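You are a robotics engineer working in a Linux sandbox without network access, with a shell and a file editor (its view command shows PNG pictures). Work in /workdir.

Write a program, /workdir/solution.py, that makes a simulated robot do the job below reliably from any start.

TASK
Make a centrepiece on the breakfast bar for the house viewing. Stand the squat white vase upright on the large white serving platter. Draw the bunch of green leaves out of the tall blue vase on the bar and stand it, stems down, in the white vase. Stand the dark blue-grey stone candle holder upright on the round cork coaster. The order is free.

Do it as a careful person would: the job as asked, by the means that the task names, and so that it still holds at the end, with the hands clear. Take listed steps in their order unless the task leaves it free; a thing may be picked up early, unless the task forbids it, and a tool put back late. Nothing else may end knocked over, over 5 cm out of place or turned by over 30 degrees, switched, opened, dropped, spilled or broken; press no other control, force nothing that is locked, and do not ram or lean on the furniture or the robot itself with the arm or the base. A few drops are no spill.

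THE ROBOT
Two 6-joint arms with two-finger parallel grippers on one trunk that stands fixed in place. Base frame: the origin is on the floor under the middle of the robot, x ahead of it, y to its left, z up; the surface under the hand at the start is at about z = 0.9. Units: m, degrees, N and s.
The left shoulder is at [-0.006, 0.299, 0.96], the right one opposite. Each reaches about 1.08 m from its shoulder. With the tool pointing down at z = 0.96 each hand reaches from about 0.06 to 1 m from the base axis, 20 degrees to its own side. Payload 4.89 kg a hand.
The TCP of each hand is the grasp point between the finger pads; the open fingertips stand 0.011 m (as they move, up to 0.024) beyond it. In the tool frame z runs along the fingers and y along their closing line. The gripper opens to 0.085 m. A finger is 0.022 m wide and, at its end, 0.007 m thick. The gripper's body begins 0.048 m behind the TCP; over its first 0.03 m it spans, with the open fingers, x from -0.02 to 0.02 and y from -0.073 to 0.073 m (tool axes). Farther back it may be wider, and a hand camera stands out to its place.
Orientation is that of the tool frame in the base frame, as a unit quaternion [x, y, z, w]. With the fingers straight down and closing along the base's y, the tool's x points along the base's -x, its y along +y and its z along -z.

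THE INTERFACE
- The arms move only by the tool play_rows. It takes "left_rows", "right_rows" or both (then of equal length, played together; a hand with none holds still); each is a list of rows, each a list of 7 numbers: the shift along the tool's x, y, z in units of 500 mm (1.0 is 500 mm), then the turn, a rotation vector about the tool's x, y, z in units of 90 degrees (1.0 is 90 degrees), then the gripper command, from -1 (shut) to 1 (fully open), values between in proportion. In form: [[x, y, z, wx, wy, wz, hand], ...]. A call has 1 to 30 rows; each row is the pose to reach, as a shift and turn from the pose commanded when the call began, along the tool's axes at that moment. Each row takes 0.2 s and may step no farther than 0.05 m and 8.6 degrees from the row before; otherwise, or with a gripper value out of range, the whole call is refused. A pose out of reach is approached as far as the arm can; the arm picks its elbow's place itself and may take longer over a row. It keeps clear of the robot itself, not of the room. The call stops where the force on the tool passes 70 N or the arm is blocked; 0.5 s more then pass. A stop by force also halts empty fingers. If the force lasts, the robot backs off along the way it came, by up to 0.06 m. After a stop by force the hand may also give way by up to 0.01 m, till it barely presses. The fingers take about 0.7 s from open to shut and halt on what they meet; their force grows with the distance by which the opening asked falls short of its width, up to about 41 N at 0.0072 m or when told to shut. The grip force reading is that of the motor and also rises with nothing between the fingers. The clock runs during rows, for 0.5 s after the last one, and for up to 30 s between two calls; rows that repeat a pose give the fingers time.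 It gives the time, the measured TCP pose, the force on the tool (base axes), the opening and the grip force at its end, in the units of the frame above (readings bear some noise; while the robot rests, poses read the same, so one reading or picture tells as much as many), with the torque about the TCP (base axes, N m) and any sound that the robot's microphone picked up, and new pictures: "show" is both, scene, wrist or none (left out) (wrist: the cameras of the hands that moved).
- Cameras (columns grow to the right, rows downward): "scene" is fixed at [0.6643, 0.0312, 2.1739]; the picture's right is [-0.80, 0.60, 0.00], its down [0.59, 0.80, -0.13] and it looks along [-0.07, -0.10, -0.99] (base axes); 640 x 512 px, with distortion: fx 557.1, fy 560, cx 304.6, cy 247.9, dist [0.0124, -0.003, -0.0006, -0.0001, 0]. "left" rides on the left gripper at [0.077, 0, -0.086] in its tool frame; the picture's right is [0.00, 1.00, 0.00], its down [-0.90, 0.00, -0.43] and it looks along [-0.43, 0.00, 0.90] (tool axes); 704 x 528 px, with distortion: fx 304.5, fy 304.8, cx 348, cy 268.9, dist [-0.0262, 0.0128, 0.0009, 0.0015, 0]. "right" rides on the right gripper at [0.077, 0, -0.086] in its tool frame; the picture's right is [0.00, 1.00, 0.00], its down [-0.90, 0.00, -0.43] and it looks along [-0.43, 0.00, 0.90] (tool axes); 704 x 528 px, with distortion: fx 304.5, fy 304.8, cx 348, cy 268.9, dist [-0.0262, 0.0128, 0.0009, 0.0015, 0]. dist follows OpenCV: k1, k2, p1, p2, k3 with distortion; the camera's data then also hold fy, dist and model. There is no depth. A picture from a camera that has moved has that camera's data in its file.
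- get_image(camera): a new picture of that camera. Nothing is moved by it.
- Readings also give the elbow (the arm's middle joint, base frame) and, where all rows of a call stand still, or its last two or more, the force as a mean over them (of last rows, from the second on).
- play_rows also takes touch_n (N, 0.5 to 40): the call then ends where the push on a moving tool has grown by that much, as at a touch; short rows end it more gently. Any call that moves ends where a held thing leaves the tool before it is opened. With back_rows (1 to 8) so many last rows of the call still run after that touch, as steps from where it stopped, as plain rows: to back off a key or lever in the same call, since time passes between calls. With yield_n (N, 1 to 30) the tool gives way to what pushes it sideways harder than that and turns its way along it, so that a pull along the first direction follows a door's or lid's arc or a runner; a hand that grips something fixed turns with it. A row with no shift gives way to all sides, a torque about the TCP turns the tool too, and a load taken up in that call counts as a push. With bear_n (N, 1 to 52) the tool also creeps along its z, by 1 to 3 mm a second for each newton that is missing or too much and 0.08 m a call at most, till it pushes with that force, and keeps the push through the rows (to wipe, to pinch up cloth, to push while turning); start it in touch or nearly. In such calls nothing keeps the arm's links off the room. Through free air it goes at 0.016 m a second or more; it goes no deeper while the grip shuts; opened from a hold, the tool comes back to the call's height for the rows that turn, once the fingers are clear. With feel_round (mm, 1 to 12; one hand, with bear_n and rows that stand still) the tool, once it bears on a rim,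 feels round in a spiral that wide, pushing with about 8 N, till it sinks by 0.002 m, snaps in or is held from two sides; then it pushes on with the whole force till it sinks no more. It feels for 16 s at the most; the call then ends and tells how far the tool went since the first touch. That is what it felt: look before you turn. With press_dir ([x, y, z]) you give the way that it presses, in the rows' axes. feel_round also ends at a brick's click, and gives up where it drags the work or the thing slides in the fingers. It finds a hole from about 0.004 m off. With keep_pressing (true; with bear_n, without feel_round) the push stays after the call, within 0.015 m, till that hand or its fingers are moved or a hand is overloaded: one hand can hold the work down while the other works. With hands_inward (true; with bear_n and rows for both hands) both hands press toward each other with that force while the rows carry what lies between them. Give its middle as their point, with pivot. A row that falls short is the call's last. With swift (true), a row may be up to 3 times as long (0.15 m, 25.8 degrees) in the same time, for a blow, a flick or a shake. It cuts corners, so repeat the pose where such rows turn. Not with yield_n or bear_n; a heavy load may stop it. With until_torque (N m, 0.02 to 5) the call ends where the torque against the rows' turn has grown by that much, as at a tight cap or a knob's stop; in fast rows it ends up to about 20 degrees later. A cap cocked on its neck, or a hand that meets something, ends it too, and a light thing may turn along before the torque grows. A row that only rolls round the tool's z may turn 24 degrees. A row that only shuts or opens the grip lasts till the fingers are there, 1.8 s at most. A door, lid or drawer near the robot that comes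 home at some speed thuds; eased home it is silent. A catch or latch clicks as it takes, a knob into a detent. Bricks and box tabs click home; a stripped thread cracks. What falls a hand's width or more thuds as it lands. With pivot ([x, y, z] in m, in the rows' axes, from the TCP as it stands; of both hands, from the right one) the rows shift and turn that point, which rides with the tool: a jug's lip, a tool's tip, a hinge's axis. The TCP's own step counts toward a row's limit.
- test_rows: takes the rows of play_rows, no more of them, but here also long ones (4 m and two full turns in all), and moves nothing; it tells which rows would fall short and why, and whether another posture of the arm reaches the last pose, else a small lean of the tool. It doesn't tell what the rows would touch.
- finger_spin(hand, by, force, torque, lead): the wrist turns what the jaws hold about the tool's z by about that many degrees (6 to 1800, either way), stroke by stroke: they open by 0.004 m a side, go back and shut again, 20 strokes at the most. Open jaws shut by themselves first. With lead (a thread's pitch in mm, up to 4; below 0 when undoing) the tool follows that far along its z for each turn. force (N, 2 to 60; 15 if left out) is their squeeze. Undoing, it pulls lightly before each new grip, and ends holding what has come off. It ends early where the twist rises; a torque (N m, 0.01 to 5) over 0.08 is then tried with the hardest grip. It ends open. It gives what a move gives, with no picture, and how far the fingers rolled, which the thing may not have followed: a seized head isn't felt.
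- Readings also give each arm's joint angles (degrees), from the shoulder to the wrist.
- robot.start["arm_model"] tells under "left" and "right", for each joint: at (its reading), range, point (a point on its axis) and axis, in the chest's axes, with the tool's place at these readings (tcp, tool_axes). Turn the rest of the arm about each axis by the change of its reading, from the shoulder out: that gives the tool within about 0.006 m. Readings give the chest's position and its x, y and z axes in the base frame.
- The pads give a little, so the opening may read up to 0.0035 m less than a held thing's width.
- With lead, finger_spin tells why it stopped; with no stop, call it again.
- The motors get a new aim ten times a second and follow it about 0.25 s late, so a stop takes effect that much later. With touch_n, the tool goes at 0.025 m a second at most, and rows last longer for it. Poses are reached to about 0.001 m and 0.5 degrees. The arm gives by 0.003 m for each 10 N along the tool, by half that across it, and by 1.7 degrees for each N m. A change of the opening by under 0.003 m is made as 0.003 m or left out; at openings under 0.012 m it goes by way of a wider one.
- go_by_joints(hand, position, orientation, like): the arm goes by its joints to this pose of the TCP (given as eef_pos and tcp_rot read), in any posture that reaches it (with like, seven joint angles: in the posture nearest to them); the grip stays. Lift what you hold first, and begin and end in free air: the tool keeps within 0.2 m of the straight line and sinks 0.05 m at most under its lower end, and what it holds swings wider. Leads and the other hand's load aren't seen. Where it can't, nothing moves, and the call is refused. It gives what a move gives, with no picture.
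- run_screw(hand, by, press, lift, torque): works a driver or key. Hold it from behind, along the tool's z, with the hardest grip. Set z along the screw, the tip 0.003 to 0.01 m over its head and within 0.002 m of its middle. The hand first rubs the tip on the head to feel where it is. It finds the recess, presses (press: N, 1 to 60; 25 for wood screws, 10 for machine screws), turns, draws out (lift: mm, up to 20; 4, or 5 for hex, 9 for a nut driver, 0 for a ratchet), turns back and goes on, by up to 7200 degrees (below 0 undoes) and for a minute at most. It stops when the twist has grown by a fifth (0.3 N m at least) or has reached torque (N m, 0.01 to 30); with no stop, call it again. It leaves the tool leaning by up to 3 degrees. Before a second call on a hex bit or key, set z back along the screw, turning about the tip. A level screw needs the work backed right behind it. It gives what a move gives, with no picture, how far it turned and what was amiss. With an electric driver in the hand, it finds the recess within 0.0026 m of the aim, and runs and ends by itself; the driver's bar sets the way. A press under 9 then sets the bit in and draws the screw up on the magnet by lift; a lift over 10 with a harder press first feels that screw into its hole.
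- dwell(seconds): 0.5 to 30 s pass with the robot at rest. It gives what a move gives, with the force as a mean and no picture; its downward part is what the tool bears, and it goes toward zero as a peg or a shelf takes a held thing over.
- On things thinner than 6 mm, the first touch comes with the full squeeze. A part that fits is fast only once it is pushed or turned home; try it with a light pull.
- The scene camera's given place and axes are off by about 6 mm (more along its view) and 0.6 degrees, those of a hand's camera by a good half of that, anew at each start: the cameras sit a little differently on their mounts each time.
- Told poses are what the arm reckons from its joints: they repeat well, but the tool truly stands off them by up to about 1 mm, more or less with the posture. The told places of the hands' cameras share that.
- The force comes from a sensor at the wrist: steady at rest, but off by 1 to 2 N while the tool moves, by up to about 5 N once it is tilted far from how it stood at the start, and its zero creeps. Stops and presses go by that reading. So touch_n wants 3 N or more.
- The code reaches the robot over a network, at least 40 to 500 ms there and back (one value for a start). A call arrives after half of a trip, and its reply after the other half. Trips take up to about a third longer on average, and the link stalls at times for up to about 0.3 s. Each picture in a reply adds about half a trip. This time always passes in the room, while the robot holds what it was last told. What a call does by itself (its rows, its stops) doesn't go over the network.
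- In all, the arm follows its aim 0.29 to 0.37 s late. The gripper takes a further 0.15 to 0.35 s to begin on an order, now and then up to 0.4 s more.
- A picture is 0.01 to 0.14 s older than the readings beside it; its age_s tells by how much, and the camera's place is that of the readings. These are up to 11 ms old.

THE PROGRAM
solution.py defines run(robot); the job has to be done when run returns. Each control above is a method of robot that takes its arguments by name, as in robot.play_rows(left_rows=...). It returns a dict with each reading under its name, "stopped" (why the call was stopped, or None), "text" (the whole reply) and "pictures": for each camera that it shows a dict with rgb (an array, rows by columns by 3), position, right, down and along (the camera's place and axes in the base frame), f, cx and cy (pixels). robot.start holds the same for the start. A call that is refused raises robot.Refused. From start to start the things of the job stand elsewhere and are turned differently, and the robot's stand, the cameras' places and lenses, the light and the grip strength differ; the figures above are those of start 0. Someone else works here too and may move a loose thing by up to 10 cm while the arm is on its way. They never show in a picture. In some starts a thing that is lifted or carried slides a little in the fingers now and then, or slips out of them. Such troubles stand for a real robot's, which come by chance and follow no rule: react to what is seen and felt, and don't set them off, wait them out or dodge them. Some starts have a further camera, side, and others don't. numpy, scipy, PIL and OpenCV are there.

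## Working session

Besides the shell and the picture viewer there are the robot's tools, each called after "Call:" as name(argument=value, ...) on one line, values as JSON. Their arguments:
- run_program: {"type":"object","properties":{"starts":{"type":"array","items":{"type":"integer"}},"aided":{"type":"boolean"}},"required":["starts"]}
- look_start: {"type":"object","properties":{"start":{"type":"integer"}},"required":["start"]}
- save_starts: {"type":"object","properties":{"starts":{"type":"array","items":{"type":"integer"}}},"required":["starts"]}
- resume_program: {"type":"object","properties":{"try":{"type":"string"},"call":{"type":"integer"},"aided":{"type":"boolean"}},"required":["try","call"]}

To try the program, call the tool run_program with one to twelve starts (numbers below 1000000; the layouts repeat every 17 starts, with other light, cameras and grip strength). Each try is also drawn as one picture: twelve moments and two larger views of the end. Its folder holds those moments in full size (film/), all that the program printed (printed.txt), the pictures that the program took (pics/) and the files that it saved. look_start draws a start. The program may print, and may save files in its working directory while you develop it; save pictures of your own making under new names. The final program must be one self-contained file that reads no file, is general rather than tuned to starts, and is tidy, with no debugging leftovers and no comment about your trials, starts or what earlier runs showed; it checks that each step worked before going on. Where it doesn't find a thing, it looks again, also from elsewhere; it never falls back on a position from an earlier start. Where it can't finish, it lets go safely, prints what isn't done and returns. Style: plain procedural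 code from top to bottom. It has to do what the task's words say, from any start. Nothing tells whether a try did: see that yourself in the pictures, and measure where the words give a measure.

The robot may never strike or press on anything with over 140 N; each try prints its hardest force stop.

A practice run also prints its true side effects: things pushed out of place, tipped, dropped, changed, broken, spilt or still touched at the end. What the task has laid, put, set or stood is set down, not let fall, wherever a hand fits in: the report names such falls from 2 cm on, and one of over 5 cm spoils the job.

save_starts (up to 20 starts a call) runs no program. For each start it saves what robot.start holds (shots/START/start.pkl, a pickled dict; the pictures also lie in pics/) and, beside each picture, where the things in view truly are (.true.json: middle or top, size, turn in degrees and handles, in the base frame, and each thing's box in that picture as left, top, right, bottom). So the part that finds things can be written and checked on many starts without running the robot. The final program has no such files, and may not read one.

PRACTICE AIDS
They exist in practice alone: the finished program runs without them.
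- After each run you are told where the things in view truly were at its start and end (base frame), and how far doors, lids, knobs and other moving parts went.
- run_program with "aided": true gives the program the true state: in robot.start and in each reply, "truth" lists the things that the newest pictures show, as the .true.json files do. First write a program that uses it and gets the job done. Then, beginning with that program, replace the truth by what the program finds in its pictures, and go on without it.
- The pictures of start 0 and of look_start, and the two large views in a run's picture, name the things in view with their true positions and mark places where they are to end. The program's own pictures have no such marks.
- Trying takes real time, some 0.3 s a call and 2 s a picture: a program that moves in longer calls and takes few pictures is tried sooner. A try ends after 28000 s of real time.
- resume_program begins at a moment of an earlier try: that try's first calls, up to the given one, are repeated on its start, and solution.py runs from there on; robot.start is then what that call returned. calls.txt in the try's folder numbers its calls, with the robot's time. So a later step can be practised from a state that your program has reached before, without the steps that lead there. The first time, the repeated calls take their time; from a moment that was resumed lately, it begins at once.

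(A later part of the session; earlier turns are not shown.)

```bash
cd /workdir/dev; wc -l parts/*; cat build.sh; cat parts/a_head.py parts/b_plan.py
```

```text
   21 parts/a_head.py
  147 parts/b_plan.py
   56 parts/c_move.py
  258 parts/d_see.py
  490 parts/e_job.py
  115 parts/x_aided.py
   59 parts/z_wrap.py
 1146 total
#!/bin/bash
cd /workdir/dev/parts; cat a_head.py b_plan.py c_move.py d_see.py e_job.py > ../../solution.py
[ "$1" = final ] || cat z_wrap.py >> ../../solution.py
python3 -m py_compile ../../solution.py && rm -rf ../../__pycache__
"""Make a centrepiece: white vase on the platter, candle holder on the coaster, leaves into the white vase."""
import cv2
import numpy as np
from scipy.spatial.transform import Rotation

BAR = 0.9
UP = np.array([0.0, 0.0, 1.0])
SIDE = {"left": 1, "right": -1}
OTHER = {"left": "right", "right": "left"}
UPPER_ARM, FOREARM, WRIST_OFFSET, WRIST_LINK, HAND_LINK = 0.425, 0.392, 0.134, 0.1, 0.242
CAMERA_IN_TOOL = np.array([0.077, 0.0, -0.086])
TARGET = {"holder": "coaster", "vase": "platter"}
GRIP_HEIGHT = {"holder": 0.097, "vase": 0.16}
MAT_HEIGHT = 0.0055

state = {}


class Trouble(Exception):
    """A step did not go as planned."""


# ---------------------------------------------------------------- geometry and path planning

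def norm(v):
    return np.linalg.norm(v, axis=-1)


def unit(v):
    v = np.asarray(v, float)
    return v / np.maximum(norm(v), 1e-9)[..., None]


def heading(yaw):
    return np.array([np.cos(np.radians(yaw)), np.sin(np.radians(yaw)), 0.0])


def bearing(v):
    return np.degrees(np.arctan2(v[1], v[0]))


def spin(degrees):
    return Rotation.from_euler("z", degrees, degrees=True).as_matrix()


def tool_frame(yaw, pitch):
    """Tool axes with the fingers pointing along yaw, pitch degrees below level, closing level, camera underneath."""
    c, s = np.cos(np.radians(pitch)), np.sin(np.radians(pitch))
    z = c * heading(yaw) - s * UP
    x = -s * heading(yaw) - c * UP
    return np.column_stack([x, np.cross(z, x), z])


def sample_path(poses, step, turn):
    """Positions and orientations along straight legs through the poses, the first one included."""
    places, frames = [poses[0][0][None]], [poses[0][1][None]]
    for (p0, r0), (p1, r1) in zip(poses, poses[1:]):
        twist = Rotation.from_matrix(r0.T @ r1).as_rotvec()
        count = int(max(1, np.ceil(norm(p1 - p0) / step), np.ceil(np.degrees(norm(twist)) / turn)))
        t = np.arange(1, count + 1)[:, None] / count
        places.append(p0 + t * (p1 - p0))
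        frames.append(r0 @ Rotation.from_rotvec(t * twist).as_matrix())
    return np.concatenate(places), np.concatenate(frames)


def solve_arm(hand, places, frames):
    """Joint angles, their least margin to a limit or singularity (degrees) and balls that cover the arm."""
    side, base = SIDE[hand], state["shoulder"][hand]
    x, z = frames[:, :, 0], frames[:, :, 2]
    wrist = places - HAND_LINK * z
    out = wrist - base
    radius = np.maximum(norm(out[:, :2]), WRIST_OFFSET + 1e-6)
    swing = np.arctan2(out[:, 1], out[:, 0]) + side * np.arcsin(WRIST_OFFSET / radius)
    ahead = np.column_stack([np.cos(swing), np.sin(swing), 0 * swing])
    across = np.cross(UP, ahead)
    inward = -side * across
    link = unit(np.cross(z, across))
    knuckle = wrist - WRIST_LINK * link
    r, h = np.sum((knuckle - base) * ahead, 1), knuckle[:, 2] - base[2]
    bend = np.arccos(np.clip((r * r + h * h - UPPER_ARM ** 2 - FOREARM ** 2) / (2 * UPPER_ARM * FOREARM), -1, 1))
    lean = np.arctan2(r, h) - np.arctan2(FOREARM * np.sin(bend), UPPER_ARM + FOREARM * np.cos(bend))
    nod = (lean + bend - np.arctan2(-link[:, 2], np.sum(link * ahead, 1)) + 1.33) % (2 * np.pi) - 1.33
    wag = np.arccos(np.clip(np.sum(z * inward, 1), -1, 1))
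    roll = side * np.arctan2(np.sum(np.cross(link, x) * z, 1), -np.sum(link * x, 1))
    q = np.degrees(np.column_stack([-side * swing, lean, bend, nod, wag, roll]))
    low, high = [-48, -60, 12, -63, 14, -172], [120, 100, 150, 270, 165, 172]
    margin = np.minimum(np.minimum(q - low, high - q).min(1), (radius - 0.18) * 500)
    elbow = base + UPPER_ARM * (np.sin(lean)[:, None] * ahead + np.cos(lean)[:, None] * UP)
    fore_end = knuckle - (WRIST_OFFSET - 0.007) * inward
    balls = [(base + t * (elbow - base) + 0.138 * inward, 0.06) for t in (0.2, 0.4, 0.6, 0.8, 1.0)]
    balls += [(elbow + t * (fore_end - elbow), 0.06 if t in (0, 1) else 0.048) for t in (0, 0.2, 0.4, 0.6, 0.8, 1)]
    balls += [((fore_end + knuckle) / 2, 0.045), (knuckle - 0.015 * link, 0.055), ((knuckle + wrist) / 2, 0.045)]
    balls += [(wrist + along * z, size) for along, size in ((-0.015, 0.055), (0.05, 0.047), (0.1, 0.047), (0.14, 0.045))]
    return q, margin, np.stack([b[0] for b in balls], 1), np.array([b[1] for b in balls])


HAND_BALLS = np.array(
    [[0, s * y, z, r] for s in (-1, 1)
     for y, z, r in ((0.046, 0.003, 0.011), (0.048, -0.018, 0.013), (0.054, -0.04, 0.02), (0.05, -0.068, 0.025))]
    + [[0, 0, -0.073, 0.025], [0.082, 0, -0.096, 0.027], [0.05, 0, -0.11, 0.02], [-0.052, 0, -0.105, 0.022]])


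def hand_balls(places, frames, load=None):
    balls = HAND_BALLS if load is None else np.vstack([HAND_BALLS, load])
    return places[:, None] + np.einsum("nij,bj->nbi", frames, balls[:, :3]), balls[:, 3]


def gap_to_room(centres, radii, posts):
    """Least distance of the balls from upright cylinders (x, y, radius, bottom, top) and from the wall."""
    flat = norm(centres[..., None, :2] - posts[:, :2]) - posts[:, 2]
    high = np.maximum(posts[:, 3] - centres[..., None, 2], centres[..., None, 2] - posts[:, 4])
    gaps = (np.hypot(np.maximum(flat, 0), np.maximum(high, 0)) + np.minimum(np.maximum(flat, high), 0)).min(-1)
    beyond = (centres[..., :2] - state["wall corner"]) * [-1, 1]
    wall = norm(np.maximum(beyond, 0)) + np.minimum(beyond.max(-1), 0)
    return (np.minimum(gaps, wall) - radii).min()


def clearance(hand, poses, posts, load=None):
    """How far arm, hand and load stay from everything along the poses (-1 if out of reach), and the joint margin."""
    places, frames = sample_path(poses, 0.025, 6)
    q, margin, arm, arm_radii = solve_arm(hand, places, frames)
    if margin.min() < 0 or np.abs(np.diff(q, axis=0)).max(initial=0) > 35:
        return -1.0, -1.0
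    tool, tool_radii = hand_balls(places, frames, load)
    centres, radii = np.concatenate([arm, tool], 1), np.concatenate([arm_radii, tool_radii])
    other, other_radii = whole_arm(OTHER[hand], state["load"][OTHER[hand]])
    own = len(arm_radii) + len(HAND_BALLS)
    return min(gap_to_room(centres, radii, posts),
               (centres[:, :own, 2] - radii[:own]).min() - BAR + 0.02,
               (norm(centres[:, :, None] - other) - radii[:, None] - other_radii).min() - 0.02,
               (norm(centres[:, 14:, None] - arm[:, None, :5]) - radii[14:, None] - arm_radii[:5]).min(),
               (norm(tool[:, :, None] - arm[:, None, 5:11]) - tool_radii[:, None] - arm_radii[5:11]).min() + 0.01,
               ), margin.min()


def whole_arm(hand, load=None):
    """Balls that cover the arm as it stands, with its hand and load."""
    place, frame = pose(hand)
    _, _, arm, arm_radii = solve_arm(hand, place[None], frame[None])
    tool, tool_radii = hand_balls(place[None], frame[None], load)
    return np.concatenate([arm[0], tool[0]]), np.concatenate([arm_radii, tool_radii])


def halfway(r0, r1, t=0.5):
    return r0 @ Rotation.from_rotvec(t * Rotation.from_matrix(r0.T @ r1).as_rotvec()).as_matrix()


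def find_route(hand, start, goal, posts, load=None, rises=(0, 0.08, 0.16, 0.26), want=0.03):
    """The first of some simple routes that keeps clear, else the one that comes nearest to it, else None."""
    want = min([want] + [clearance(hand, [end], posts, load)[0] - 0.003 for end in (start, goal)])
    if want < -0.02:
        return None
    detours = [np.zeros(3)] + [size * heading(yaw) for size in (0.07, 0.15, 0.25) for yaw in range(0, 360, 45)]
    best, best_gap = None, min(0.008, want - 0.004)
    for rise in rises:
        ends = [(np.append(p[:2], max(start[0][2], goal[0][2]) + rise), r) for p, r in (start, goal)]
        for detour in detours:
            for along, turned in ((0.5, 0.5), (0, 0), (1, 1), (0.5, 0), (0.5, 1)):
                first, second = ends if rise else (start, goal)
                via = first[0] + along * (second[0] - first[0]) + detour, halfway(start[1], goal[1], turned)
                for route in [[start, via, goal]] + [[start, first, via, second, goal]] * (rise > 0):
                    gap = clearance(hand, route, posts, load)[0]
                    if gap >= want:
                        return route
                    if gap > best_gap:
                        best, best_gap = route, gap
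    return best
```

```bash
cd /workdir/dev; cat parts/c_move.py
```

```text
# ---------------------------------------------------------------- moving

def pose(hand):
    now = state["now"]
    return np.array(now[hand + "_eef_pos"], float), Rotation.from_quat(now[hand + "_tcp_rot"]).as_matrix()


def opening(hand):
    return state["now"][hand + "_width"]


def play(hand, poses, step=0.04, turn=7, **options):
    """Move through the poses, easing in and out. Returns why the move was stopped, or None."""
    places, frames = sample_path([pose(hand)] + poses, step / 4, turn / 4)
    last, marks = len(places) - 1, [0]
    while marks[-1] < last:
        marks.append(marks[-1] + min(4, len(marks) + 1, max(1, (last - marks[-1] + 1) // 2)))
    for first in range(0, len(marks) - 1, 30):
        p0, r0 = places[marks[first]], frames[marks[first]]
        part = marks[first + 1:first + 31]
        rows = np.column_stack([(places[part] - p0) @ r0 / 0.5,
                                Rotation.from_matrix(r0.T @ frames[part]).as_rotvec() / (np.pi / 2),
                                np.full(len(part), state["grip"][hand])])
        state["now"] = state["robot"].play_rows(**{hand + "_rows": rows.tolist()}, **options)
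        if state["now"]["stopped"]:
            return state["now"]["stopped"]
    return None


def move(hand, poses, **options):
    """Move through the poses and make sure that the hand got there."""
    stopped = play(hand, poses, **options)
    if stopped:
        raise Trouble(f"the {hand} hand was stopped: {stopped}")
    if norm(pose(hand)[0] - poses[-1][0]) > 0.01:
        raise Trouble(f"the {hand} hand fell short")


def set_grip(hand, *commands):
    state["grip"][hand] = commands[-1]
    state["now"] = state["robot"].play_rows(**{hand + "_rows": [[0, 0, 0, 0, 0, 0, c] for c in commands]})


def travel(hand, goal, posts):
    """Take the empty hand to a pose by a clear route."""
    route = find_route(hand, pose(hand), goal, posts)
    if route is None:
        raise Trouble(f"no clear route for the {hand} hand")
    move(hand, route[1:])


def shut(hand):
    """Shut the fingers; the second call makes sure that they have come to rest."""
    set_grip(hand, -1, -1)
    set_grip(hand, -1)
```

```bash
cd /workdir/dev; cat parts/d_see.py
```

```text
# ---------------------------------------------------------------- seeing

# Profiles as (radius, height), from the foot up.
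SHAPES = {
    "vase": [(0.03, 0), (0.043, 0.013), (0.054, 0.035), (0.058, 0.064), (0.0585, 0.107), (0.057, 0.118), (0.026, 0.138),
             (0.026, 0.176)],
    "holder": [(0.031, 0), (0.035, 0.009), (0.0345, 0.049), (0.024, 0.063), (0.031, 0.084), (0.034, 0.105), (0.027, 0.124)],
    "platter": [(0.08, 0), (0.135, 0.021), (0.135, 0.024)],
    "coaster": [(0.05, 0), (0.05, 0.006)],
    "tall vase": [(0.049, 0.04), (0.049, 0.226)],
    "stem": [(0.0065, 0), (0.0065, 0.115)],
    "bunch": [(0.03, 0.225), (0.085, 0.27), (0.085, 0.33), (0.04, 0.365)],
}
# Brightness, warmth and greenness against the bare bar: the usual value and its spread.
COLOURS = {
    "vase": ((0.45, -0.45, -0.06), (0.8, 0.2, 0.1)),
    "holder": ((-0.4, -0.5, -0.1), (0.7, 0.23, 0.1)),
    "platter": ((0.65, -0.46, -0.06), (0.45, 0.2, 0.1)),
    "coaster": ((0.3, -0.03, 0.0), (0.55, 0.24, 0.1)),
    "tall vase": ((-0.4, -0.52, -0.11), (0.7, 0.28, 0.1)),
    "leaves": ((-0.15, -0.33, 0.07), (0.6, 0.22, 0.085)),
    "stem": ((-0.25, -0.3, 0.18), (0.6, 0.3, 0.13)),
    "wall": ((0.3, 0.12, 0.06), (0.55, 0.25, 0.12)),
}
# How far a true outline may lie from that of the profile, for things with facets or a relief.
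FACETS = {"holder": 0.004, "vase": 0.003}
MOUTH = 0.021
BAR_AREA = (0.25, -0.55), (1.1, 0.8)


def grid(low, high, step):
    xs, ys = np.meshgrid(np.arange(low[0], high[0] + 1e-9, step), np.arange(low[1], high[1] + 1e-9, step))
    return np.stack([xs, ys, 0 * xs + BAR], -1)


def project(picture, points):
    """Pixels of points; those behind the camera land outside the picture."""
    local = (points - picture["position"]) @ np.array([picture["right"], picture["down"], picture["along"]]).T
    depth = np.maximum(local[..., 2], 1e-4)
    x, y = np.clip(local[..., 0] / depth, -2, 2), np.clip(local[..., 1] / depth, -2, 2)
    k1, k2, p1, p2, k3 = picture.get("dist", np.zeros(5))
    r = x * x + y * y
    gain = 1 + r * (k1 + r * (k2 + r * k3))
    x, y = x * gain + 2 * p1 * x * y + p2 * (r + 2 * x * x), y * gain + p1 * (r + 2 * y * y) + 2 * p2 * x * y
    return np.stack([picture["cx"] + picture["f"] * x, picture["cy"] + picture.get("fy", picture["f"]) * y], -1)


def sample(image, pixels):
    """The image's values at an array (rows, columns, 2) of pixels; zero outside the picture."""
    return cv2.remap(image, pixels.astype(np.float32), None, cv2.INTER_LINEAR)


def past_fingers(picture, camera):
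    """1 where the picture is not taken up by the camera's own gripper, else 0."""
    clear = np.zeros(picture["rgb"].shape[:2], np.float32)
    clear[6:-6, 6:-6] = 1
    if camera in SIDE:
        (place, frame), half = pose(camera), opening(camera) / 2
        boxes = [((-0.02, 0.03), (-0.04, 0.04), (-0.07, -0.055))]
        for side in (-1, 1):
            boxes += [((-0.012, 0.012), (side * half, side * (half + 0.012)), (-0.03, 0.028 - 0.3 * half)),
                      ((-0.018, 0.018), (side * (half - 0.008), side * (half + 0.045)), (-0.07, -0.03))]
        for box in boxes:
            corners = place + np.stack(np.meshgrid(*box), -1).reshape(-1, 3) @ frame.T
            cv2.fillConvexPoly(clear, cv2.convexHull(project(picture, corners).astype(np.int32)), 0)
    return clear


def past_arms(picture):
    """1 where the picture is not taken up by an arm, else 0."""
    clear = np.ones(picture["rgb"].shape[:2], np.float32)
    for hand in SIDE:
        centres, radii = whole_arm(hand)
        depths = (centres - picture["position"]) @ picture["along"]
        for pixel, radius, depth in zip(project(picture, centres), radii, depths):
            if depth > 0.17:
                cv2.circle(clear, pixel.astype(int).tolist(), int(picture["f"] * radius / depth), 0, -1)
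    return clear


def prepare(picture, camera, arms_in_front=True):
    """Add to a picture its clear part and each pixel's tones: logarithms, so that light and colour cast drop out."""
    clear = past_fingers(picture, camera) * (past_arms(picture) if arms_in_front else 1)
    r, g, b = np.moveaxis(np.log(cv2.GaussianBlur(picture["rgb"].astype(np.float32), (0, 0), 1.0) + 10), -1, 0)
    tones = np.stack([(r + g + b) / 3, r - b, g - (r + b) / 2], -1)
    if camera not in state["bar tone"]:
        pixels = project(picture, grid((0.3, -0.35), (0.75, 0.55), 0.01))
        bar = sample(tones, pixels)[sample(clear, pixels) == 1]
        state["bar tone"][camera] = np.median(bar[np.argsort(bar[:, 1])[len(bar) // 2:len(bar) * 9 // 10]], 0)
    return dict(picture, clear=clear, tones=tones - state["bar tone"][camera], camera=camera)


def likeness(tones, name):
    usual, spread = COLOURS[name]
    return 1 / (1 + np.sum(((tones - usual) / spread) ** 2, -1) ** 3)


def rings(profile, count):
    round_ = np.array([heading(yaw) for yaw in np.arange(count) * 360 / count])
    return np.array([radius * round_ + height * UP for radius, height in profile])


def outline(name, eye, frame=np.eye(3)):
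    """Points on the outline of a thing with its foot at the origin, seen from the eye, and the outline's directions."""
    profile = np.array(SHAPES[name])
    heights = np.union1d(profile[:, 1], np.arange(profile[0, 1], profile[-1, 1], 0.02))
    corners = rings(zip(np.interp(heights, profile[:, 1], profile[:, 0]), heights), 40) @ frame.T
    along = unit(corners.mean((0, 1)) - eye)
    right = unit(np.cross(along, [0.6, 0.8, 0.01]))
    axes = np.array([right, np.cross(along, right), along])
    local = (corners - eye) @ axes.T
    flat = local[..., :2] / np.maximum(local[..., 2:], 0.02)
    scale = 190 / np.abs(flat).max()
    mask = np.zeros((400, 400), np.uint8)
    for pair in np.concatenate([flat[:-1], flat[1:]], 1):
        cv2.fillConvexPoly(mask, cv2.convexHull(np.round(pair * scale + 200).astype(np.int32)), 1)
    border = (max(cv2.findContours(mask, cv2.RETR_EXTERNAL, cv2.CHAIN_APPROX_NONE)[0], key=len)[:, 0] - 200) / scale
    picked = np.arange(72) * len(border) // 72
    depth = local[..., 2].ravel()[norm(border[picked, None] - flat.reshape(-1, 2)).argmin(1)]
    points = eye + np.column_stack([border[picked], np.ones(72)]) @ axes * depth[:, None]
    ways = unit(border[(picked + 6) % len(border)] - border[picked - 6]) @ axes[:2]
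    if name == "tall vase" and eye[2] > profile[-1, 1]:
        below_leaves = points[:, 2] < profile[-1, 1] - 0.011
        points, ways = points[below_leaves], ways[below_leaves]
    if name == "vase" and unit(eye - profile[-1, 1] * UP)[2] > 0.3:
        mouth = rings([(MOUTH, profile[-1, 1])], 16)[0]
        points, ways = np.vstack([points, mouth]), np.vstack([ways, unit(np.cross(mouth, UP))])
    return points, ways


def evidence(picture, name, points, ways, slack):
    """For each of many outlines: above 0 where the picture shows it within the slack, below where it does not."""
    pixels = project(picture, points)
    middle = len(points) // 2
    along = unit(project(picture, points[middle] + 0.001 * ways) - pixels[middle])
    outward = along[:, ::-1] * [-1, 1]
    width = max(1.5, max(slack, FACETS.get(name, 0.0015)) * picture["f"] / norm(points[middle].mean(0) - picture["position"]))
    inner, outer, ahead, behind, deep = (sample(picture["tones"], pixels + step) for step in (
        -width * outward, width * outward, width * along, -width * along, -(width + 2) * outward))
    edge = np.maximum(norm(inner - outer) - 0.7 * norm(ahead - behind), 0)
    clear = sample(picture["clear"], pixels)
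    alike = (likeness(deep, name) * clear).sum(1) / (clear.sum(1) + 1e-6)
    return ((edge / (edge + 0.08) * alike[:, None] - 0.3) * clear).mean(1)


def hide(picture, name, foot):
    """The picture with a thing that stands in it left out of the clear part."""
    clear = picture["clear"].copy()
    corners = foot + rings([(radius + 0.005, height) for radius, height in SHAPES[name]], 16)
    if ((corners - picture["position"]) @ picture["along"]).min() > 0.02:
        for pair in project(picture, np.concatenate([corners[:-1], corners[1:]], 1)):
            cv2.fillConvexPoly(clear, cv2.convexHull(pair.astype(np.int32)), 0)
    return dict(picture, clear=clear)


def scan(picture, name, feet, slack):
    """The evidence for the thing standing at each of the places."""
    flat = feet.reshape(-1, 3)
    scores = np.zeros(len(flat))
    cells = np.round(flat[:, :2] / (0.2 * norm(flat.mean(0) - picture["position"]))) @ [1000, 1]
    for cell in np.unique(cells):
        part = flat[cells == cell]
        points, ways = outline(name, picture["position"] - part.mean(0))
        scores[cells == cell] = evidence(picture, name, part[:, None] + points, ways, slack)
    return scores.reshape(feet.shape[:-1])


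def settle(score, spread, rounds=6):
    """The small change, within about the spread, that scores best, and that score. score takes changes and a slack."""
    random = np.random.default_rng(0)
    best = np.zeros(len(spread))
    for shrink in 0.6 ** np.arange(rounds):
        changes = best + random.normal(size=(100 * len(spread), len(spread))) * spread * shrink
        scores = score(changes, 0.4 * spread[0] * shrink)
        best = changes[np.argsort(scores)[-8:]].mean(0)
    return best, scores.max()


def fit(picture, name, foot, reach, freedom=2):
    """Where near the foot the thing is in this picture, and how well that fits. A third freedom is its height."""
    points, ways = outline(name, picture["position"] - foot)
    axes = np.eye(3)[:freedom]
    shift, quality = settle(
        lambda shifts, slack: evidence(picture, name, (foot + shifts @ axes)[:, None] + points, ways, slack),
        np.full(freedom, reach))
    return foot + shift @ axes, quality


def doubt(picture, place):
    """By how much a place that is read from this picture may be off."""
    return 0.003 + 0.012 * norm(place - picture["position"])


def locate(name, pictures, low, high):
    """The place between two corners where the pictures agree best that the thing stands, and the two best fits' sum."""
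    step = 0.008
    feet = grid(low, high, step)
    feet[..., 2] = floor_under(feet, name)
    scores = [scan(picture, name, feet, 0.6 * step) for picture in pictures]
    spans = [int(round(doubt(picture, feet.mean((0, 1))) / step)) for picture in pictures]
    total = sum(cv2.dilate(score, np.ones((2 * span + 1,) * 2, np.uint8)) for score, span in zip(scores, spans))
    rough = feet.reshape(-1, 3)[total.argmax()]
    fits = []
    for picture, score, span in zip(pictures, scores, spans):
        near = np.abs(feet - rough).max(-1) < (span + 0.5) * step
        fits.append(fit(picture, name, feet[near][score[near].argmax()], 0.004))
    weights = [max(quality - 0.03, 1e-6) / doubt(picture, place) ** 2 for picture, (place, quality) in zip(pictures, fits)]
    return np.average([place for place, _ in fits], 0, weights), sum(sorted(quality for _, quality in fits)[-2:])


def floor_under(feet, name):
    """The height at which a thing would stand at these places."""
    floor = np.full(feet.shape[:-1], BAR)
    if name in TARGET:
        for mat in TARGET.values():
            if mat in state["at"]:
                floor[norm((feet - state["at"][mat])[..., :2]) < SHAPES[mat][-1][0] + 0.01] = BAR + MAT_HEIGHT
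    return floor


def find_foliage(pictures):
    """Where the middle of the foliage is, at any height, and how clearly it shows."""
    centres = np.vstack([grid(*BAR_AREA, 0.01) + height * UP for height in np.arange(0.05, 0.6, 0.015)])
    total = 0
    for picture in pictures:
        light = picture["tones"][..., 0]
        rough = cv2.GaussianBlur(np.abs(light - cv2.GaussianBlur(light, (0, 0), 4)), (0, 0), 3)
        leafy = likeness(cv2.GaussianBlur(picture["tones"], (0, 0), 2), "leaves") * np.clip(rough / 0.03 - 0.6, 0, 1)
        blur = 0.05 * picture["f"] / norm(np.append(np.mean(BAR_AREA, 0), BAR + 0.2) - picture["position"])
        leafy = cv2.GaussianBlur((leafy * picture["clear"]).astype(np.float32), (0, 0), blur)
        total = total + np.sqrt(sample(leafy, project(picture, centres)))
    return centres.reshape(-1, 3)[total.argmax()], total.max()


def sight_stem(picture, middle):
    """Find the bare stem near an expected middle. Returns its foot and axis as seen square on, and how well it fits."""
    depth = unit((middle - picture["position"]) * [1, 1, 0])
    plane = np.array([np.cross(UP, depth), UP])
    shifts = grid((-0.15, -0.07), (0.15, 0.09), 0.005)[..., :2].reshape(-1, 2) @ plane
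    best = (-np.inf,)
    for lean in np.radians(np.arange(-42, 43, 6)):
        frame = Rotation.from_rotvec(lean * depth).as_matrix()
        points, ways = outline("stem", picture["position"] - middle, frame)
        scores = evidence(picture, "stem", (middle + shifts)[:, None] + points - 0.0575 * frame[:, 2], ways, 0.003)
        if scores.max() > best[0]:
            best = scores.max(), middle + shifts[scores.argmax()], frame[:, 2], points - 0.0575 * frame[:, 2], ways
    _, middle, axis, points, ways = best

    def moved(changes, points):
        turns = Rotation.from_rotvec(changes[:, 2:] * depth).as_matrix()
        return (middle + changes[:, :2] @ plane)[:, None] + np.einsum("nij,pj->npi", turns, points)

    change, quality = settle(lambda changes, slack: evidence(picture, "stem", moved(changes, points), ways, slack),
                             np.array([0.003, 0.006, 0.06]))
    foot, top = moved(change[None], np.array([-0.0575 * axis, 0.0575 * axis]))[0]
    return foot, unit(top - foot), quality
```

```bash
cd /workdir/dev; cat parts/e_job.py
```

```text
# ---------------------------------------------------------------- keeping track of the things

# Upright cylinders (radius, bottom, top) that cover each thing.
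POSTS = {
    "vase": [(0.059, 0, 0.118), (0.028, 0, 0.176)],
    "holder": [(0.038, 0, 0.124)],
    "platter": [(0.135, 0, 0.024)],
    "coaster": [(0.05, 0, 0.006)],
    "tall vase": [(0.05, 0, 0.226)],
    "bunch": [(0.03, 0.1, 0.22), (0.07, 0.22, 0.245), (0.098, 0.245, 0.372)],
}
CAMERA_POLE = (-0.1, 0, 0.03, 0, 3)
# Lookouts for both hands as (x, y to the hand's own side, z, yaw to that side, pitch).
LOOKOUTS = [(0.42, 0.38, 1.38, -20, 68), (0.38, 0.24, 1.36, 0, 86), (0.42, 0.3, 1.42, -10, 52)]
SURE = 0.3
ON_TARGET = {"holder": 0.016, "vase": 0.04}


def posts(*skip):
    return np.array([CAMERA_POLE] + [(x, y, radius, z + bottom, z + top) for name, (x, y, z) in state["at"].items()
                                     if name not in skip for radius, bottom, top in POSTS[name]])


def look(*cameras, **options):
    return [prepare(state["robot"].get_image(camera=camera)["pictures"][camera], camera, **options) for camera in cameras]


def lookout(hand, number=0):
    x, y, z, yaw, pitch = LOOKOUTS[number]
    return np.array([x, y * SIDE[hand], z]), tool_frame(yaw * SIDE[hand], pitch)


def locate_near(name, pictures, place, reach):
    return locate(name, pictures, place[:2] - reach, place[:2] + reach)


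def off_target(name):
    return norm((state["at"][name] - state["at"][TARGET[name]])[:2])


def find_again(name, pictures, found):
    """Look for a thing all over the bar. One that is partly covered counts when it shows faintly where it was."""
    at = state["at"]
    covers = [thing for thing in ("bunch", "vase", "holder") if thing in found]
    for thing in covers:
        pictures = [hide(picture, thing, at[thing]) for picture in pictures]
    place, quality = locate(name, pictures, *BAR_AREA)
    if quality < SURE and name in at and any(norm((at[thing] - at[name])[:2]) < 0.07 for thing in covers):
        place, quality = locate_near(name, pictures, at[name], 0.025)
        quality *= 4
    if quality > SURE:
        at[name] = place
        found.add(name)


def find_bunch(pictures, found):
    """Find the foliage, and the tall vase by it or where it was."""
    at = state["at"]
    foliage, clearness = find_foliage(pictures[-3:])
    place, quality = locate_near("tall vase", pictures, at.get("tall vase", foliage), 0.05)
    if quality < SURE:
        place, quality = locate("tall vase", pictures, *BAR_AREA)
    if quality > SURE:
        at["tall vase"] = place
        found.add("tall vase")
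    if clearness > 1.3:
        at["bunch"], state["foliage"] = foliage - 0.29 * UP, foliage
        found.add("bunch")


def survey():
    """Find all things anew, from further lookouts as long as one is missing."""
    at, pictures, found = state["at"], state.pop("close look", []), set()
    for number in range(len(LOOKOUTS)):
        for hand in SIDE:
            travel(hand, lookout(hand, number), posts())
        pictures += look("scene", "left", "right")
        if not found >= {"bunch", "tall vase"}:
            find_bunch(pictures, found)
        for name in ("vase", "holder", "platter", "coaster"):
            if name not in found:
                find_again(name, pictures, found)
        if found == set(POSTS):
            break
    else:
        raise Trouble("not found on the bar: " + ", ".join(name for name in POSTS if name not in found))
    state.setdefault("wall seen", at["tall vase"][:2] + [0.077, 0.156])
    state["wall corner"] = state["wall seen"]
    nearest = min(("tall vase", "vase"), key=lambda name: norm((at["bunch"] - at[name])[:2]))
    standing = norm((at["bunch"] - at[nearest])[:2]) < 0.09 and at["bunch"][2] > BAR - 0.09
    state["bunch in"] = nearest if standing else None
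    if standing:
        at["bunch"] = at[nearest] + 0.006 * UP


def check_place(name, pictures, tolerance):
    """Measure a thing's place again. If it has moved, the step has to be planned anew."""
    place, quality = locate_near(name, pictures, state["at"][name], 0.13)
    if quality < SURE / 2:
        raise Trouble(f"the {name} is not to be seen where it was")
    shift = norm((place - state["at"][name])[:2])
    state["at"][name] = place
    if shift > tolerance:
        raise Trouble(f"the {name} has moved by {shift:.3f} m")
    return place


# ---------------------------------------------------------------- standing the vase and the holder on their targets

GRIP_WIDTH = {"vase": (0.045, 0.062), "holder": (0.057, 0.078)}
# Balls (height, radius) that cover a carried thing.
BALLS = {"vase": [(0.055, 0.055), (0.07, 0.059), (0.15, 0.029)], "holder": [(0.035, 0.038), (0.09, 0.036)]}
CARRY_HEIGHT = 0.043
EMPTY = 0.012


def back(where, distance):
    return where[0] - distance * where[1][:, 2], where[1]


def raised(where, height):
    return where[0] + height * UP, where[1]


def merit(gap, margin):
    return min(gap, 0.04) / 0.01 + min(margin, 30) / 10


def turn_between(yaw, other):
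    return abs((yaw - other + 180) % 360 - 180)


def lifting(name, grasp):
    """Just off the bar, then back and up to the height for carrying."""
    place = grasp[0] - 0.05 * unit(grasp[1][:, 2] * [1, 1, 0])
    return [raised(grasp, 0.012), (np.append(place[:2], BAR + CARRY_HEIGHT + GRIP_HEIGHT[name]), grasp[1])]


def load_balls(name, frame):
    return np.array([[*((height - GRIP_HEIGHT[name]) * UP @ frame), radius] for height, radius in BALLS[name]])


def grasps(hand, name, pitch):
    """The clear ways to take the thing, as (merit, yaw, pose)."""
    ways = []
    for yaw in range(-120, 121, 10):
        grasp = state["at"][name] + GRIP_HEIGHT[name] * UP, tool_frame(yaw, pitch)
        gap, margin = clearance(hand, [back(grasp, 0.12), grasp] + lifting(name, grasp), posts(name))
        if gap > 0.004:
            ways.append((merit(gap, margin), yaw, grasp))
    return ways


def hovers(hand, name, pitch):
    """The clear ways to hold the thing over its target and leave it there, as (merit, yaw, pose)."""
    ways = []
    for yaw in range(-100, 101, 10):
        hover = state["at"][TARGET[name]] + (CARRY_HEIGHT + GRIP_HEIGHT[name]) * UP, tool_frame(yaw, pitch)
        down = raised(hover, MAT_HEIGHT - CARRY_HEIGHT)
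        gap, margin = clearance(hand, [hover, down, back(down, 0.12)], posts(name, TARGET[name]))
        if gap > 0.004:
            ways.append((merit(gap, margin), yaw, hover))
    return ways


def carry_route(hand, name, start, hover):
    return find_route(hand, start, hover, posts(name, *TARGET.values()), load_balls(name, hover[1]), rises=(0,))


def plan_carry(name):
    """The best way to bring the thing to its target, as (merit of the tighter end, hand, pitch, grasp, hover), or None."""
    options = []
    for hand in SIDE:
        for pitch in (30, 37, 45, 55):
            ends = hovers(hand, name, pitch)
            for merit0, yaw0, grasp in grasps(hand, name, pitch):
                for merit1, yaw1, hover in ends:
                    least = min(merit0, merit1)
                    total = least + 0.3 * (merit0 + merit1) - turn_between(yaw0, yaw1) / 100 - abs(pitch - 45) / 30
                    options.append((total, least, hand, pitch, grasp, hover))
    options.sort(key=lambda option: -option[0])
    for _, least, hand, pitch, grasp, hover in options[:40:4]:
        if carry_route(hand, name, lifting(name, grasp)[-1], hover):
            return least, hand, pitch, grasp, hover
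    return None


def pick_up(hand, name, grasp):
    travel(hand, back(grasp, 0.12), posts())
    state["near"] = hand
    for tolerance, distance in ((0.02, 0.06), (0.007, 0)):
        grasp = check_place(name, look(hand), tolerance) + GRIP_HEIGHT[name] * UP, grasp[1]
        move(hand, [back(grasp, distance)], step=0.02)
    state["unloaded"] = state["now"][hand + "_ft_force"][2]
    shut(hand)
    if not GRIP_WIDTH[name][0] < opening(hand) < GRIP_WIDTH[name][1]:
        raise Trouble(f"the fingers did not close on the {name} as they should")
    state["held"], state["foot"] = (hand, name), -GRIP_HEIGHT[name] * UP @ grasp[1]
    state["load"][hand] = load_balls(name, grasp[1])
    move(hand, lifting(name, grasp), step=0.015)
    check_hold(hand, name)


def held_foot(hand):
    place, frame = pose(hand)
    return place + frame @ state["foot"]


def check_hold(hand, name):
    """The thing has to hang in the fingers with its full weight. Notes where it hangs, and returns the picture."""
    picture, = look(hand)
    foot, quality = fit(picture, name, held_foot(hand), 0.007, freedom=3)
    if quality > SURE / 2:
        state["foot"] = (foot - pose(hand)[0]) @ pose(hand)[1]
    if state["now"][hand + "_ft_force"][2] > state["unloaded"] - 2.5 or opening(hand) < GRIP_WIDTH[name][0]:
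        raise Trouble(f"the {name} has slipped")
    return picture


def bring(hand, name, hover):
    """Carry the thing low over the bar in short legs, making up for how far it has slid. Returns the last picture."""
    start = np.append(pose(hand)[0][:2], hover[0][2]), pose(hand)[1]
    route = carry_route(hand, name, start, hover)
    if route is None:
        raise Trouble(f"no clear route for the {name}")
    for leg in list(zip(*sample_path(route, 0.12, 30)))[1:]:
        slid = pose(hand)[0][2] - held_foot(hand)[2] - GRIP_HEIGHT[name]
        move(hand, [raised(leg, max(0, slid - 0.005))], step=0.025, turn=5)
        picture = check_hold(hand, name)
    return picture


def set_down(hand, name):
    """Lower the thing till it stands, and let go."""
    place, frame = pose(hand)
    if not play(hand, [(np.append(place[:2], BAR + GRIP_HEIGHT[name] - 0.012), frame)], step=0.01, touch_n=3):
        print(f"no touch was felt under the {name}")
    state["at"][name] = np.append(held_foot(hand)[:2], BAR)
    let_go(hand)


def let_go(hand):
    set_grip(hand, 1, 1)
    state["held"], state["load"][hand] = None, None


def withdraw():
    """Draw the open hand back from what it stands at."""
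    hand, state["near"] = state["near"], None
    if hand:
        move(hand, [back(pose(hand), 0.12)], step=0.025)
        state["close look"] = look(hand)


def carry(name, hand, pitch, grasp, hover):
    at, target = state["at"], TARGET[name]
    pick_up(hand, name, grasp)
    for _ in range(4):
        pictures = [bring(hand, name, hover)] + look("scene", OTHER[hand])
        foot = held_foot(hand)
        place, quality = locate_near(target, [hide(picture, name, foot) for picture in pictures], at[target], 0.13)
        if quality > (SURE if norm(place - at[target]) > 0.02 else SURE / 4):
            at[target] = place
        if norm((at[target] - hover[0])[:2]) < 0.025:
            move(hand, [(pose(hand)[0] + (at[target] - foot) * [1, 1, 0], hover[1])], step=0.015)
            break
        ends = hovers(hand, name, pitch)
        if not ends:
            raise Trouble(f"the {target} has moved out of reach")
        hover = max(ends, key=lambda end: end[0] - turn_between(end[1], bearing(hover[1][:, 2])) / 100)[2]
    set_down(hand, name)
    withdraw()


# ---------------------------------------------------------------- moving the bunch

BUNCH_GRIP = 0.24
BUNCH_YAWS = (4, 0, 7, 38)
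# Where the foot of the bunch hangs, and balls that cover the bunch, in the tool frame.
BUNCH_FOOT = np.array([0.228, 0.0, 0.005])
BUNCH_BALLS = np.array([[0.2, 0, 0.01, 0.025], [0.14, 0, 0.02, 0.025], [0.06, 0, 0.03, 0.04], [-0.055, 0, 0.03, 0.1]])
VASE_HEIGHT = SHAPES["vase"][-1][1]


def draw_bunch(hand, yaw):
    """Pinch the bunch just over the rim of the tall vase and lift it out."""
    frame = tool_frame(yaw, 0)
    grasp = state["at"]["tall vase"] + BUNCH_GRIP * UP, frame
    travel(hand, back(grasp, 0.19), posts())
    grasp = check_place("tall vase", look("scene", "left", "right"), 0.02) + BUNCH_GRIP * UP, frame
    if clearance(hand, [back(grasp, 0.19), back(grasp, 0.015)], posts("bunch", "tall vase"))[0] < 0:
        raise Trouble("the way to the bunch is not clear")
    state["near"] = hand
    move(hand, [back(grasp, 0.09)], step=0.025)
    play(hand, [back(grasp, 0.01)], step=0.015, touch_n=3)
    shut(hand)
    if not 0.052 < opening(hand) < 0.08:
        raise Trouble("the fingers did not close round the whole bunch")
    grasp, width = pose(hand), opening(hand)
    for height, away in ((0.05, 0), (0.17, 0.005)):
        if play(hand, [raised(back(grasp, away), height)], step=0.02) or opening(hand) < width - 0.012:
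            if opening(hand) > EMPTY:
                play(hand, [grasp], step=0.01, touch_n=3)
            raise Trouble("the bunch has slipped in the tall vase")
    state.update(held=(hand, "bunch"), near=None, foot=BUNCH_FOOT, axis=UP @ frame)
    state["load"][hand] = BUNCH_BALLS
    del state["at"]["bunch"]
    move_with_bunch(hand, [raised(back(grasp, 0.02), 0.28)], step=0.02)


def move_with_bunch(hand, poses, **options):
    """Move through the poses; go on after the bunch has swung in the fingers, but not after it has left them."""
    for where in poses:
        stopped = play(hand, [where], **options)
        if opening(hand) < EMPTY:
            raise Trouble("the bunch has slipped out of the fingers")
        if stopped and "left the tool" not in stopped:
            raise Trouble(f"the bunch was stopped: {stopped}")
        if stopped:
            move(hand, [where], **options)


def side_views(hand, mouth):
    """Two poses from which the other hand's camera sees the mouth and the stem, the second one across the holding hand."""
    views = []
    for yaw in range(-170, 40, 10):
        frame = tool_frame(yaw, 35)
        view = mouth + 0.12 * UP - 0.28 * heading(yaw) - frame @ CAMERA_IN_TOOL, frame
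        gap, margin = clearance(OTHER[hand], [view], posts())
        if gap > 0.015:
            views.append((merit(gap, margin), yaw, view))
    across = bearing(pose(hand)[1][:, 2]) - 90
    pairs = [(min(a[0], b[0]) - abs(turn_between(a[1], b[1]) - 70) / 30 - turn_between(b[1], across) / 30, a[2], b[2])
             for a in views for b in views if 40 <= turn_between(a[1], b[1]) <= 110]
    if not pairs:
        raise Trouble("no room to look at the stem from two sides")
    return max(pairs, key=lambda pair: pair[0])[1:]


def crossing(eyes, points):
    """The point nearest to the lines of sight from the eyes through the points."""
    across = [np.eye(3) - np.outer(way, way) for way in unit(np.array(points) - eyes)]
    return np.linalg.solve(sum(across), sum(a @ eye for a, eye in zip(across, eyes)))


def measure_stem(hand):
    """Note the foot and axis of the held stem, seen from two sides, and return the middle of the white vase's mouth."""
    eyes, feet, planes, mouths = [], [], [], []
    for view in side_views(hand, state["at"]["vase"] + VASE_HEIGHT * UP):
        travel(OTHER[hand], view, posts())
        picture, = look(OTHER[hand], arms_in_front=False)
        vase = check_place("vase", [picture], 0.03)
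        foot, axis, quality = sight_stem(picture, held_foot(hand) + 0.0575 * UP)
        if quality < SURE:
            raise Trouble("the stem is not to be seen where it should be")
        eyes.append(picture["position"])
        feet.append(foot)
        planes.append(np.cross(foot - picture["position"], axis))
        mouths.append(vase + VASE_HEIGHT * UP)
    place, frame = pose(hand)
    axis = unit(np.cross(*planes))
    state.update(foot=(crossing(eyes, feet) - place) @ frame, axis=axis * np.sign(axis[2]) @ frame)
    return crossing(eyes, mouths)


def aim_stem(hand, name, mouth):
    """Poses with the stem as upright as the arm allows: its foot just over a vase's mouth, and on its floor."""
    place, frame = pose(hand)
    twist = np.cross(frame @ state["axis"], UP)
    for share in (1, 0.85, 0.7, 0.5, 0.3, 0):
        turned = Rotation.from_rotvec(share * unit(twist) * np.arcsin(norm(twist))).as_matrix() @ frame
        over, down = ((mouth + turned @ (height * state["axis"] - state["foot"]), turned)
                      for height in (0.025, -SHAPES[name][-1][1]))
        if clearance(hand, [(place, frame), over, down, back(down, 0.12)], posts(name))[0] > 0.003:
            return over, down
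    raise Trouble(f"the arm can't lower the bunch into the {name}")


def hover_with_bunch(hand, name):
    """Bring the bunch over a vase, from the side that leaves the arm the most room."""
    height, options = SHAPES[name][-1][1], []
    for yaw in range(-40, 121, 10):
        frame = tool_frame(yaw, 0)
        hover = state["at"][name] + (height + 0.05) * UP - frame @ state["foot"], frame
        down = raised(hover, -height - 0.04)[0], tool_frame(yaw, -12)
        gap, margin = clearance(hand, [hover, down, back(down, 0.12)], posts(name))
        if gap > 0.004:
            options.append((merit(gap, margin) - abs(yaw - 20) / 100, hover))
    for _, hover in sorted(options, key=lambda option: -option[0])[:4]:
        route = find_route(hand, pose(hand), raised(hover, 0.03), posts(), BUNCH_BALLS)
        if route:
            move_with_bunch(hand, route[1:] + [hover], step=0.025, turn=5)
            return
    raise Trouble("no clear route for the bunch")


def leave_bunch(hand, name):
    let_go(hand)
    state["at"]["bunch"], state["near"] = state["at"][name] + 0.006 * UP, hand
    withdraw()


def stand_bunch(hand):
    """Line the stem up with the white vase's mouth till a new look agrees, then lower it in."""
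    hover_with_bunch(hand, "vase")
    for _ in range(6):
        mouth = measure_stem(hand)
        lined_up = norm((held_foot(hand) - mouth)[:2]) < 0.012
        over, down = aim_stem(hand, "vase", mouth)
        lined_up = lined_up and norm(over[0] - pose(hand)[0]) < 0.025
        move_with_bunch(hand, [over], step=0.015, turn=3)
        if lined_up:
            play(hand, [down], step=0.01, touch_n=3)
            if norm(pose(hand)[0] - down[0]) < 0.05 or opening(hand) < EMPTY:
                leave_bunch(hand, "vase")
                return
            move_with_bunch(hand, [over], step=0.015)
    raise Trouble("the stem does not go into the white vase")


def return_bunch(hand):
    """Stand the bunch in the wide mouth of the tall vase again."""
    travel(OTHER[hand], lookout(OTHER[hand]), posts())
    hover_with_bunch(hand, "tall vase")
    over, down = aim_stem(hand, "tall vase", state["at"]["tall vase"] + SHAPES["tall vase"][-1][1] * UP)
    move_with_bunch(hand, [over], step=0.015, turn=3)
    play(hand, [down], step=0.01, touch_n=3)
    leave_bunch(hand, "tall vase")


# ---------------------------------------------------------------- the job

def left_to_do():
    """The steps that are still open. What was seen close up to stand well may be measured more roughly later on."""
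    steps = [name for name in TARGET if off_target(name) > ON_TARGET[name] + 0.012 * (name in state["placed"])]
    state["placed"] = set(TARGET) - set(steps)
    return steps + ["bunch"] * (state["bunch in"] != "vase")


def next_step(steps):
    plans = {name: plan_carry(name) for name in steps if name in TARGET}
    plans = {name: plan for name, plan in plans.items() if plan}
    if plans:
        name = "holder" if "holder" in plans and (plans["holder"][0] > 4 or "vase" not in plans) else "vase"
        carry(name, *plans[name][1:])
    elif "vase" not in steps and state["bunch in"] == "tall vase":
        state["bunch tries"] += 1
        draw_bunch("right", BUNCH_YAWS[(state["bunch tries"] - 1) % len(BUNCH_YAWS)])
        stand_bunch("right")
    else:
        raise Trouble("no way found to go on")


def make_safe():
    """Put down what is held and draw the hand back."""
    if state["held"]:
        hand, name = state["held"]
        if opening(hand) < EMPTY:
            withdraw()
            let_go(hand)
        elif name == "bunch":
            return_bunch(hand)
        else:
            set_down(hand, name)
    elif state["near"]:
        let_go(state["near"])
    withdraw()


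def run(robot):
    start = robot.start
    state.update({"robot": robot, "now": start, "at": {}, "bar tone": {}, "wall corner": np.array([9.0, -9.0]),
                  "shoulder": {hand: np.add(start["chest position"], start["arm_model"][hand]["point"][0]) for hand in SIDE},
                  "grip": dict.fromkeys(SIDE, 1), "load": dict.fromkeys(SIDE), "held": None, "near": None, "bunch tries": 0, "placed": set()})
    for camera in ("scene", "left", "right"):
        prepare(start["pictures"][camera], camera)
    for _ in range(8):
        try:
            survey()
            steps = left_to_do()
            if not steps:
                print("done")
                return
            next_step(steps)
        except Trouble as trouble:
            print(trouble)
            make_safe()
    print("not done")
```

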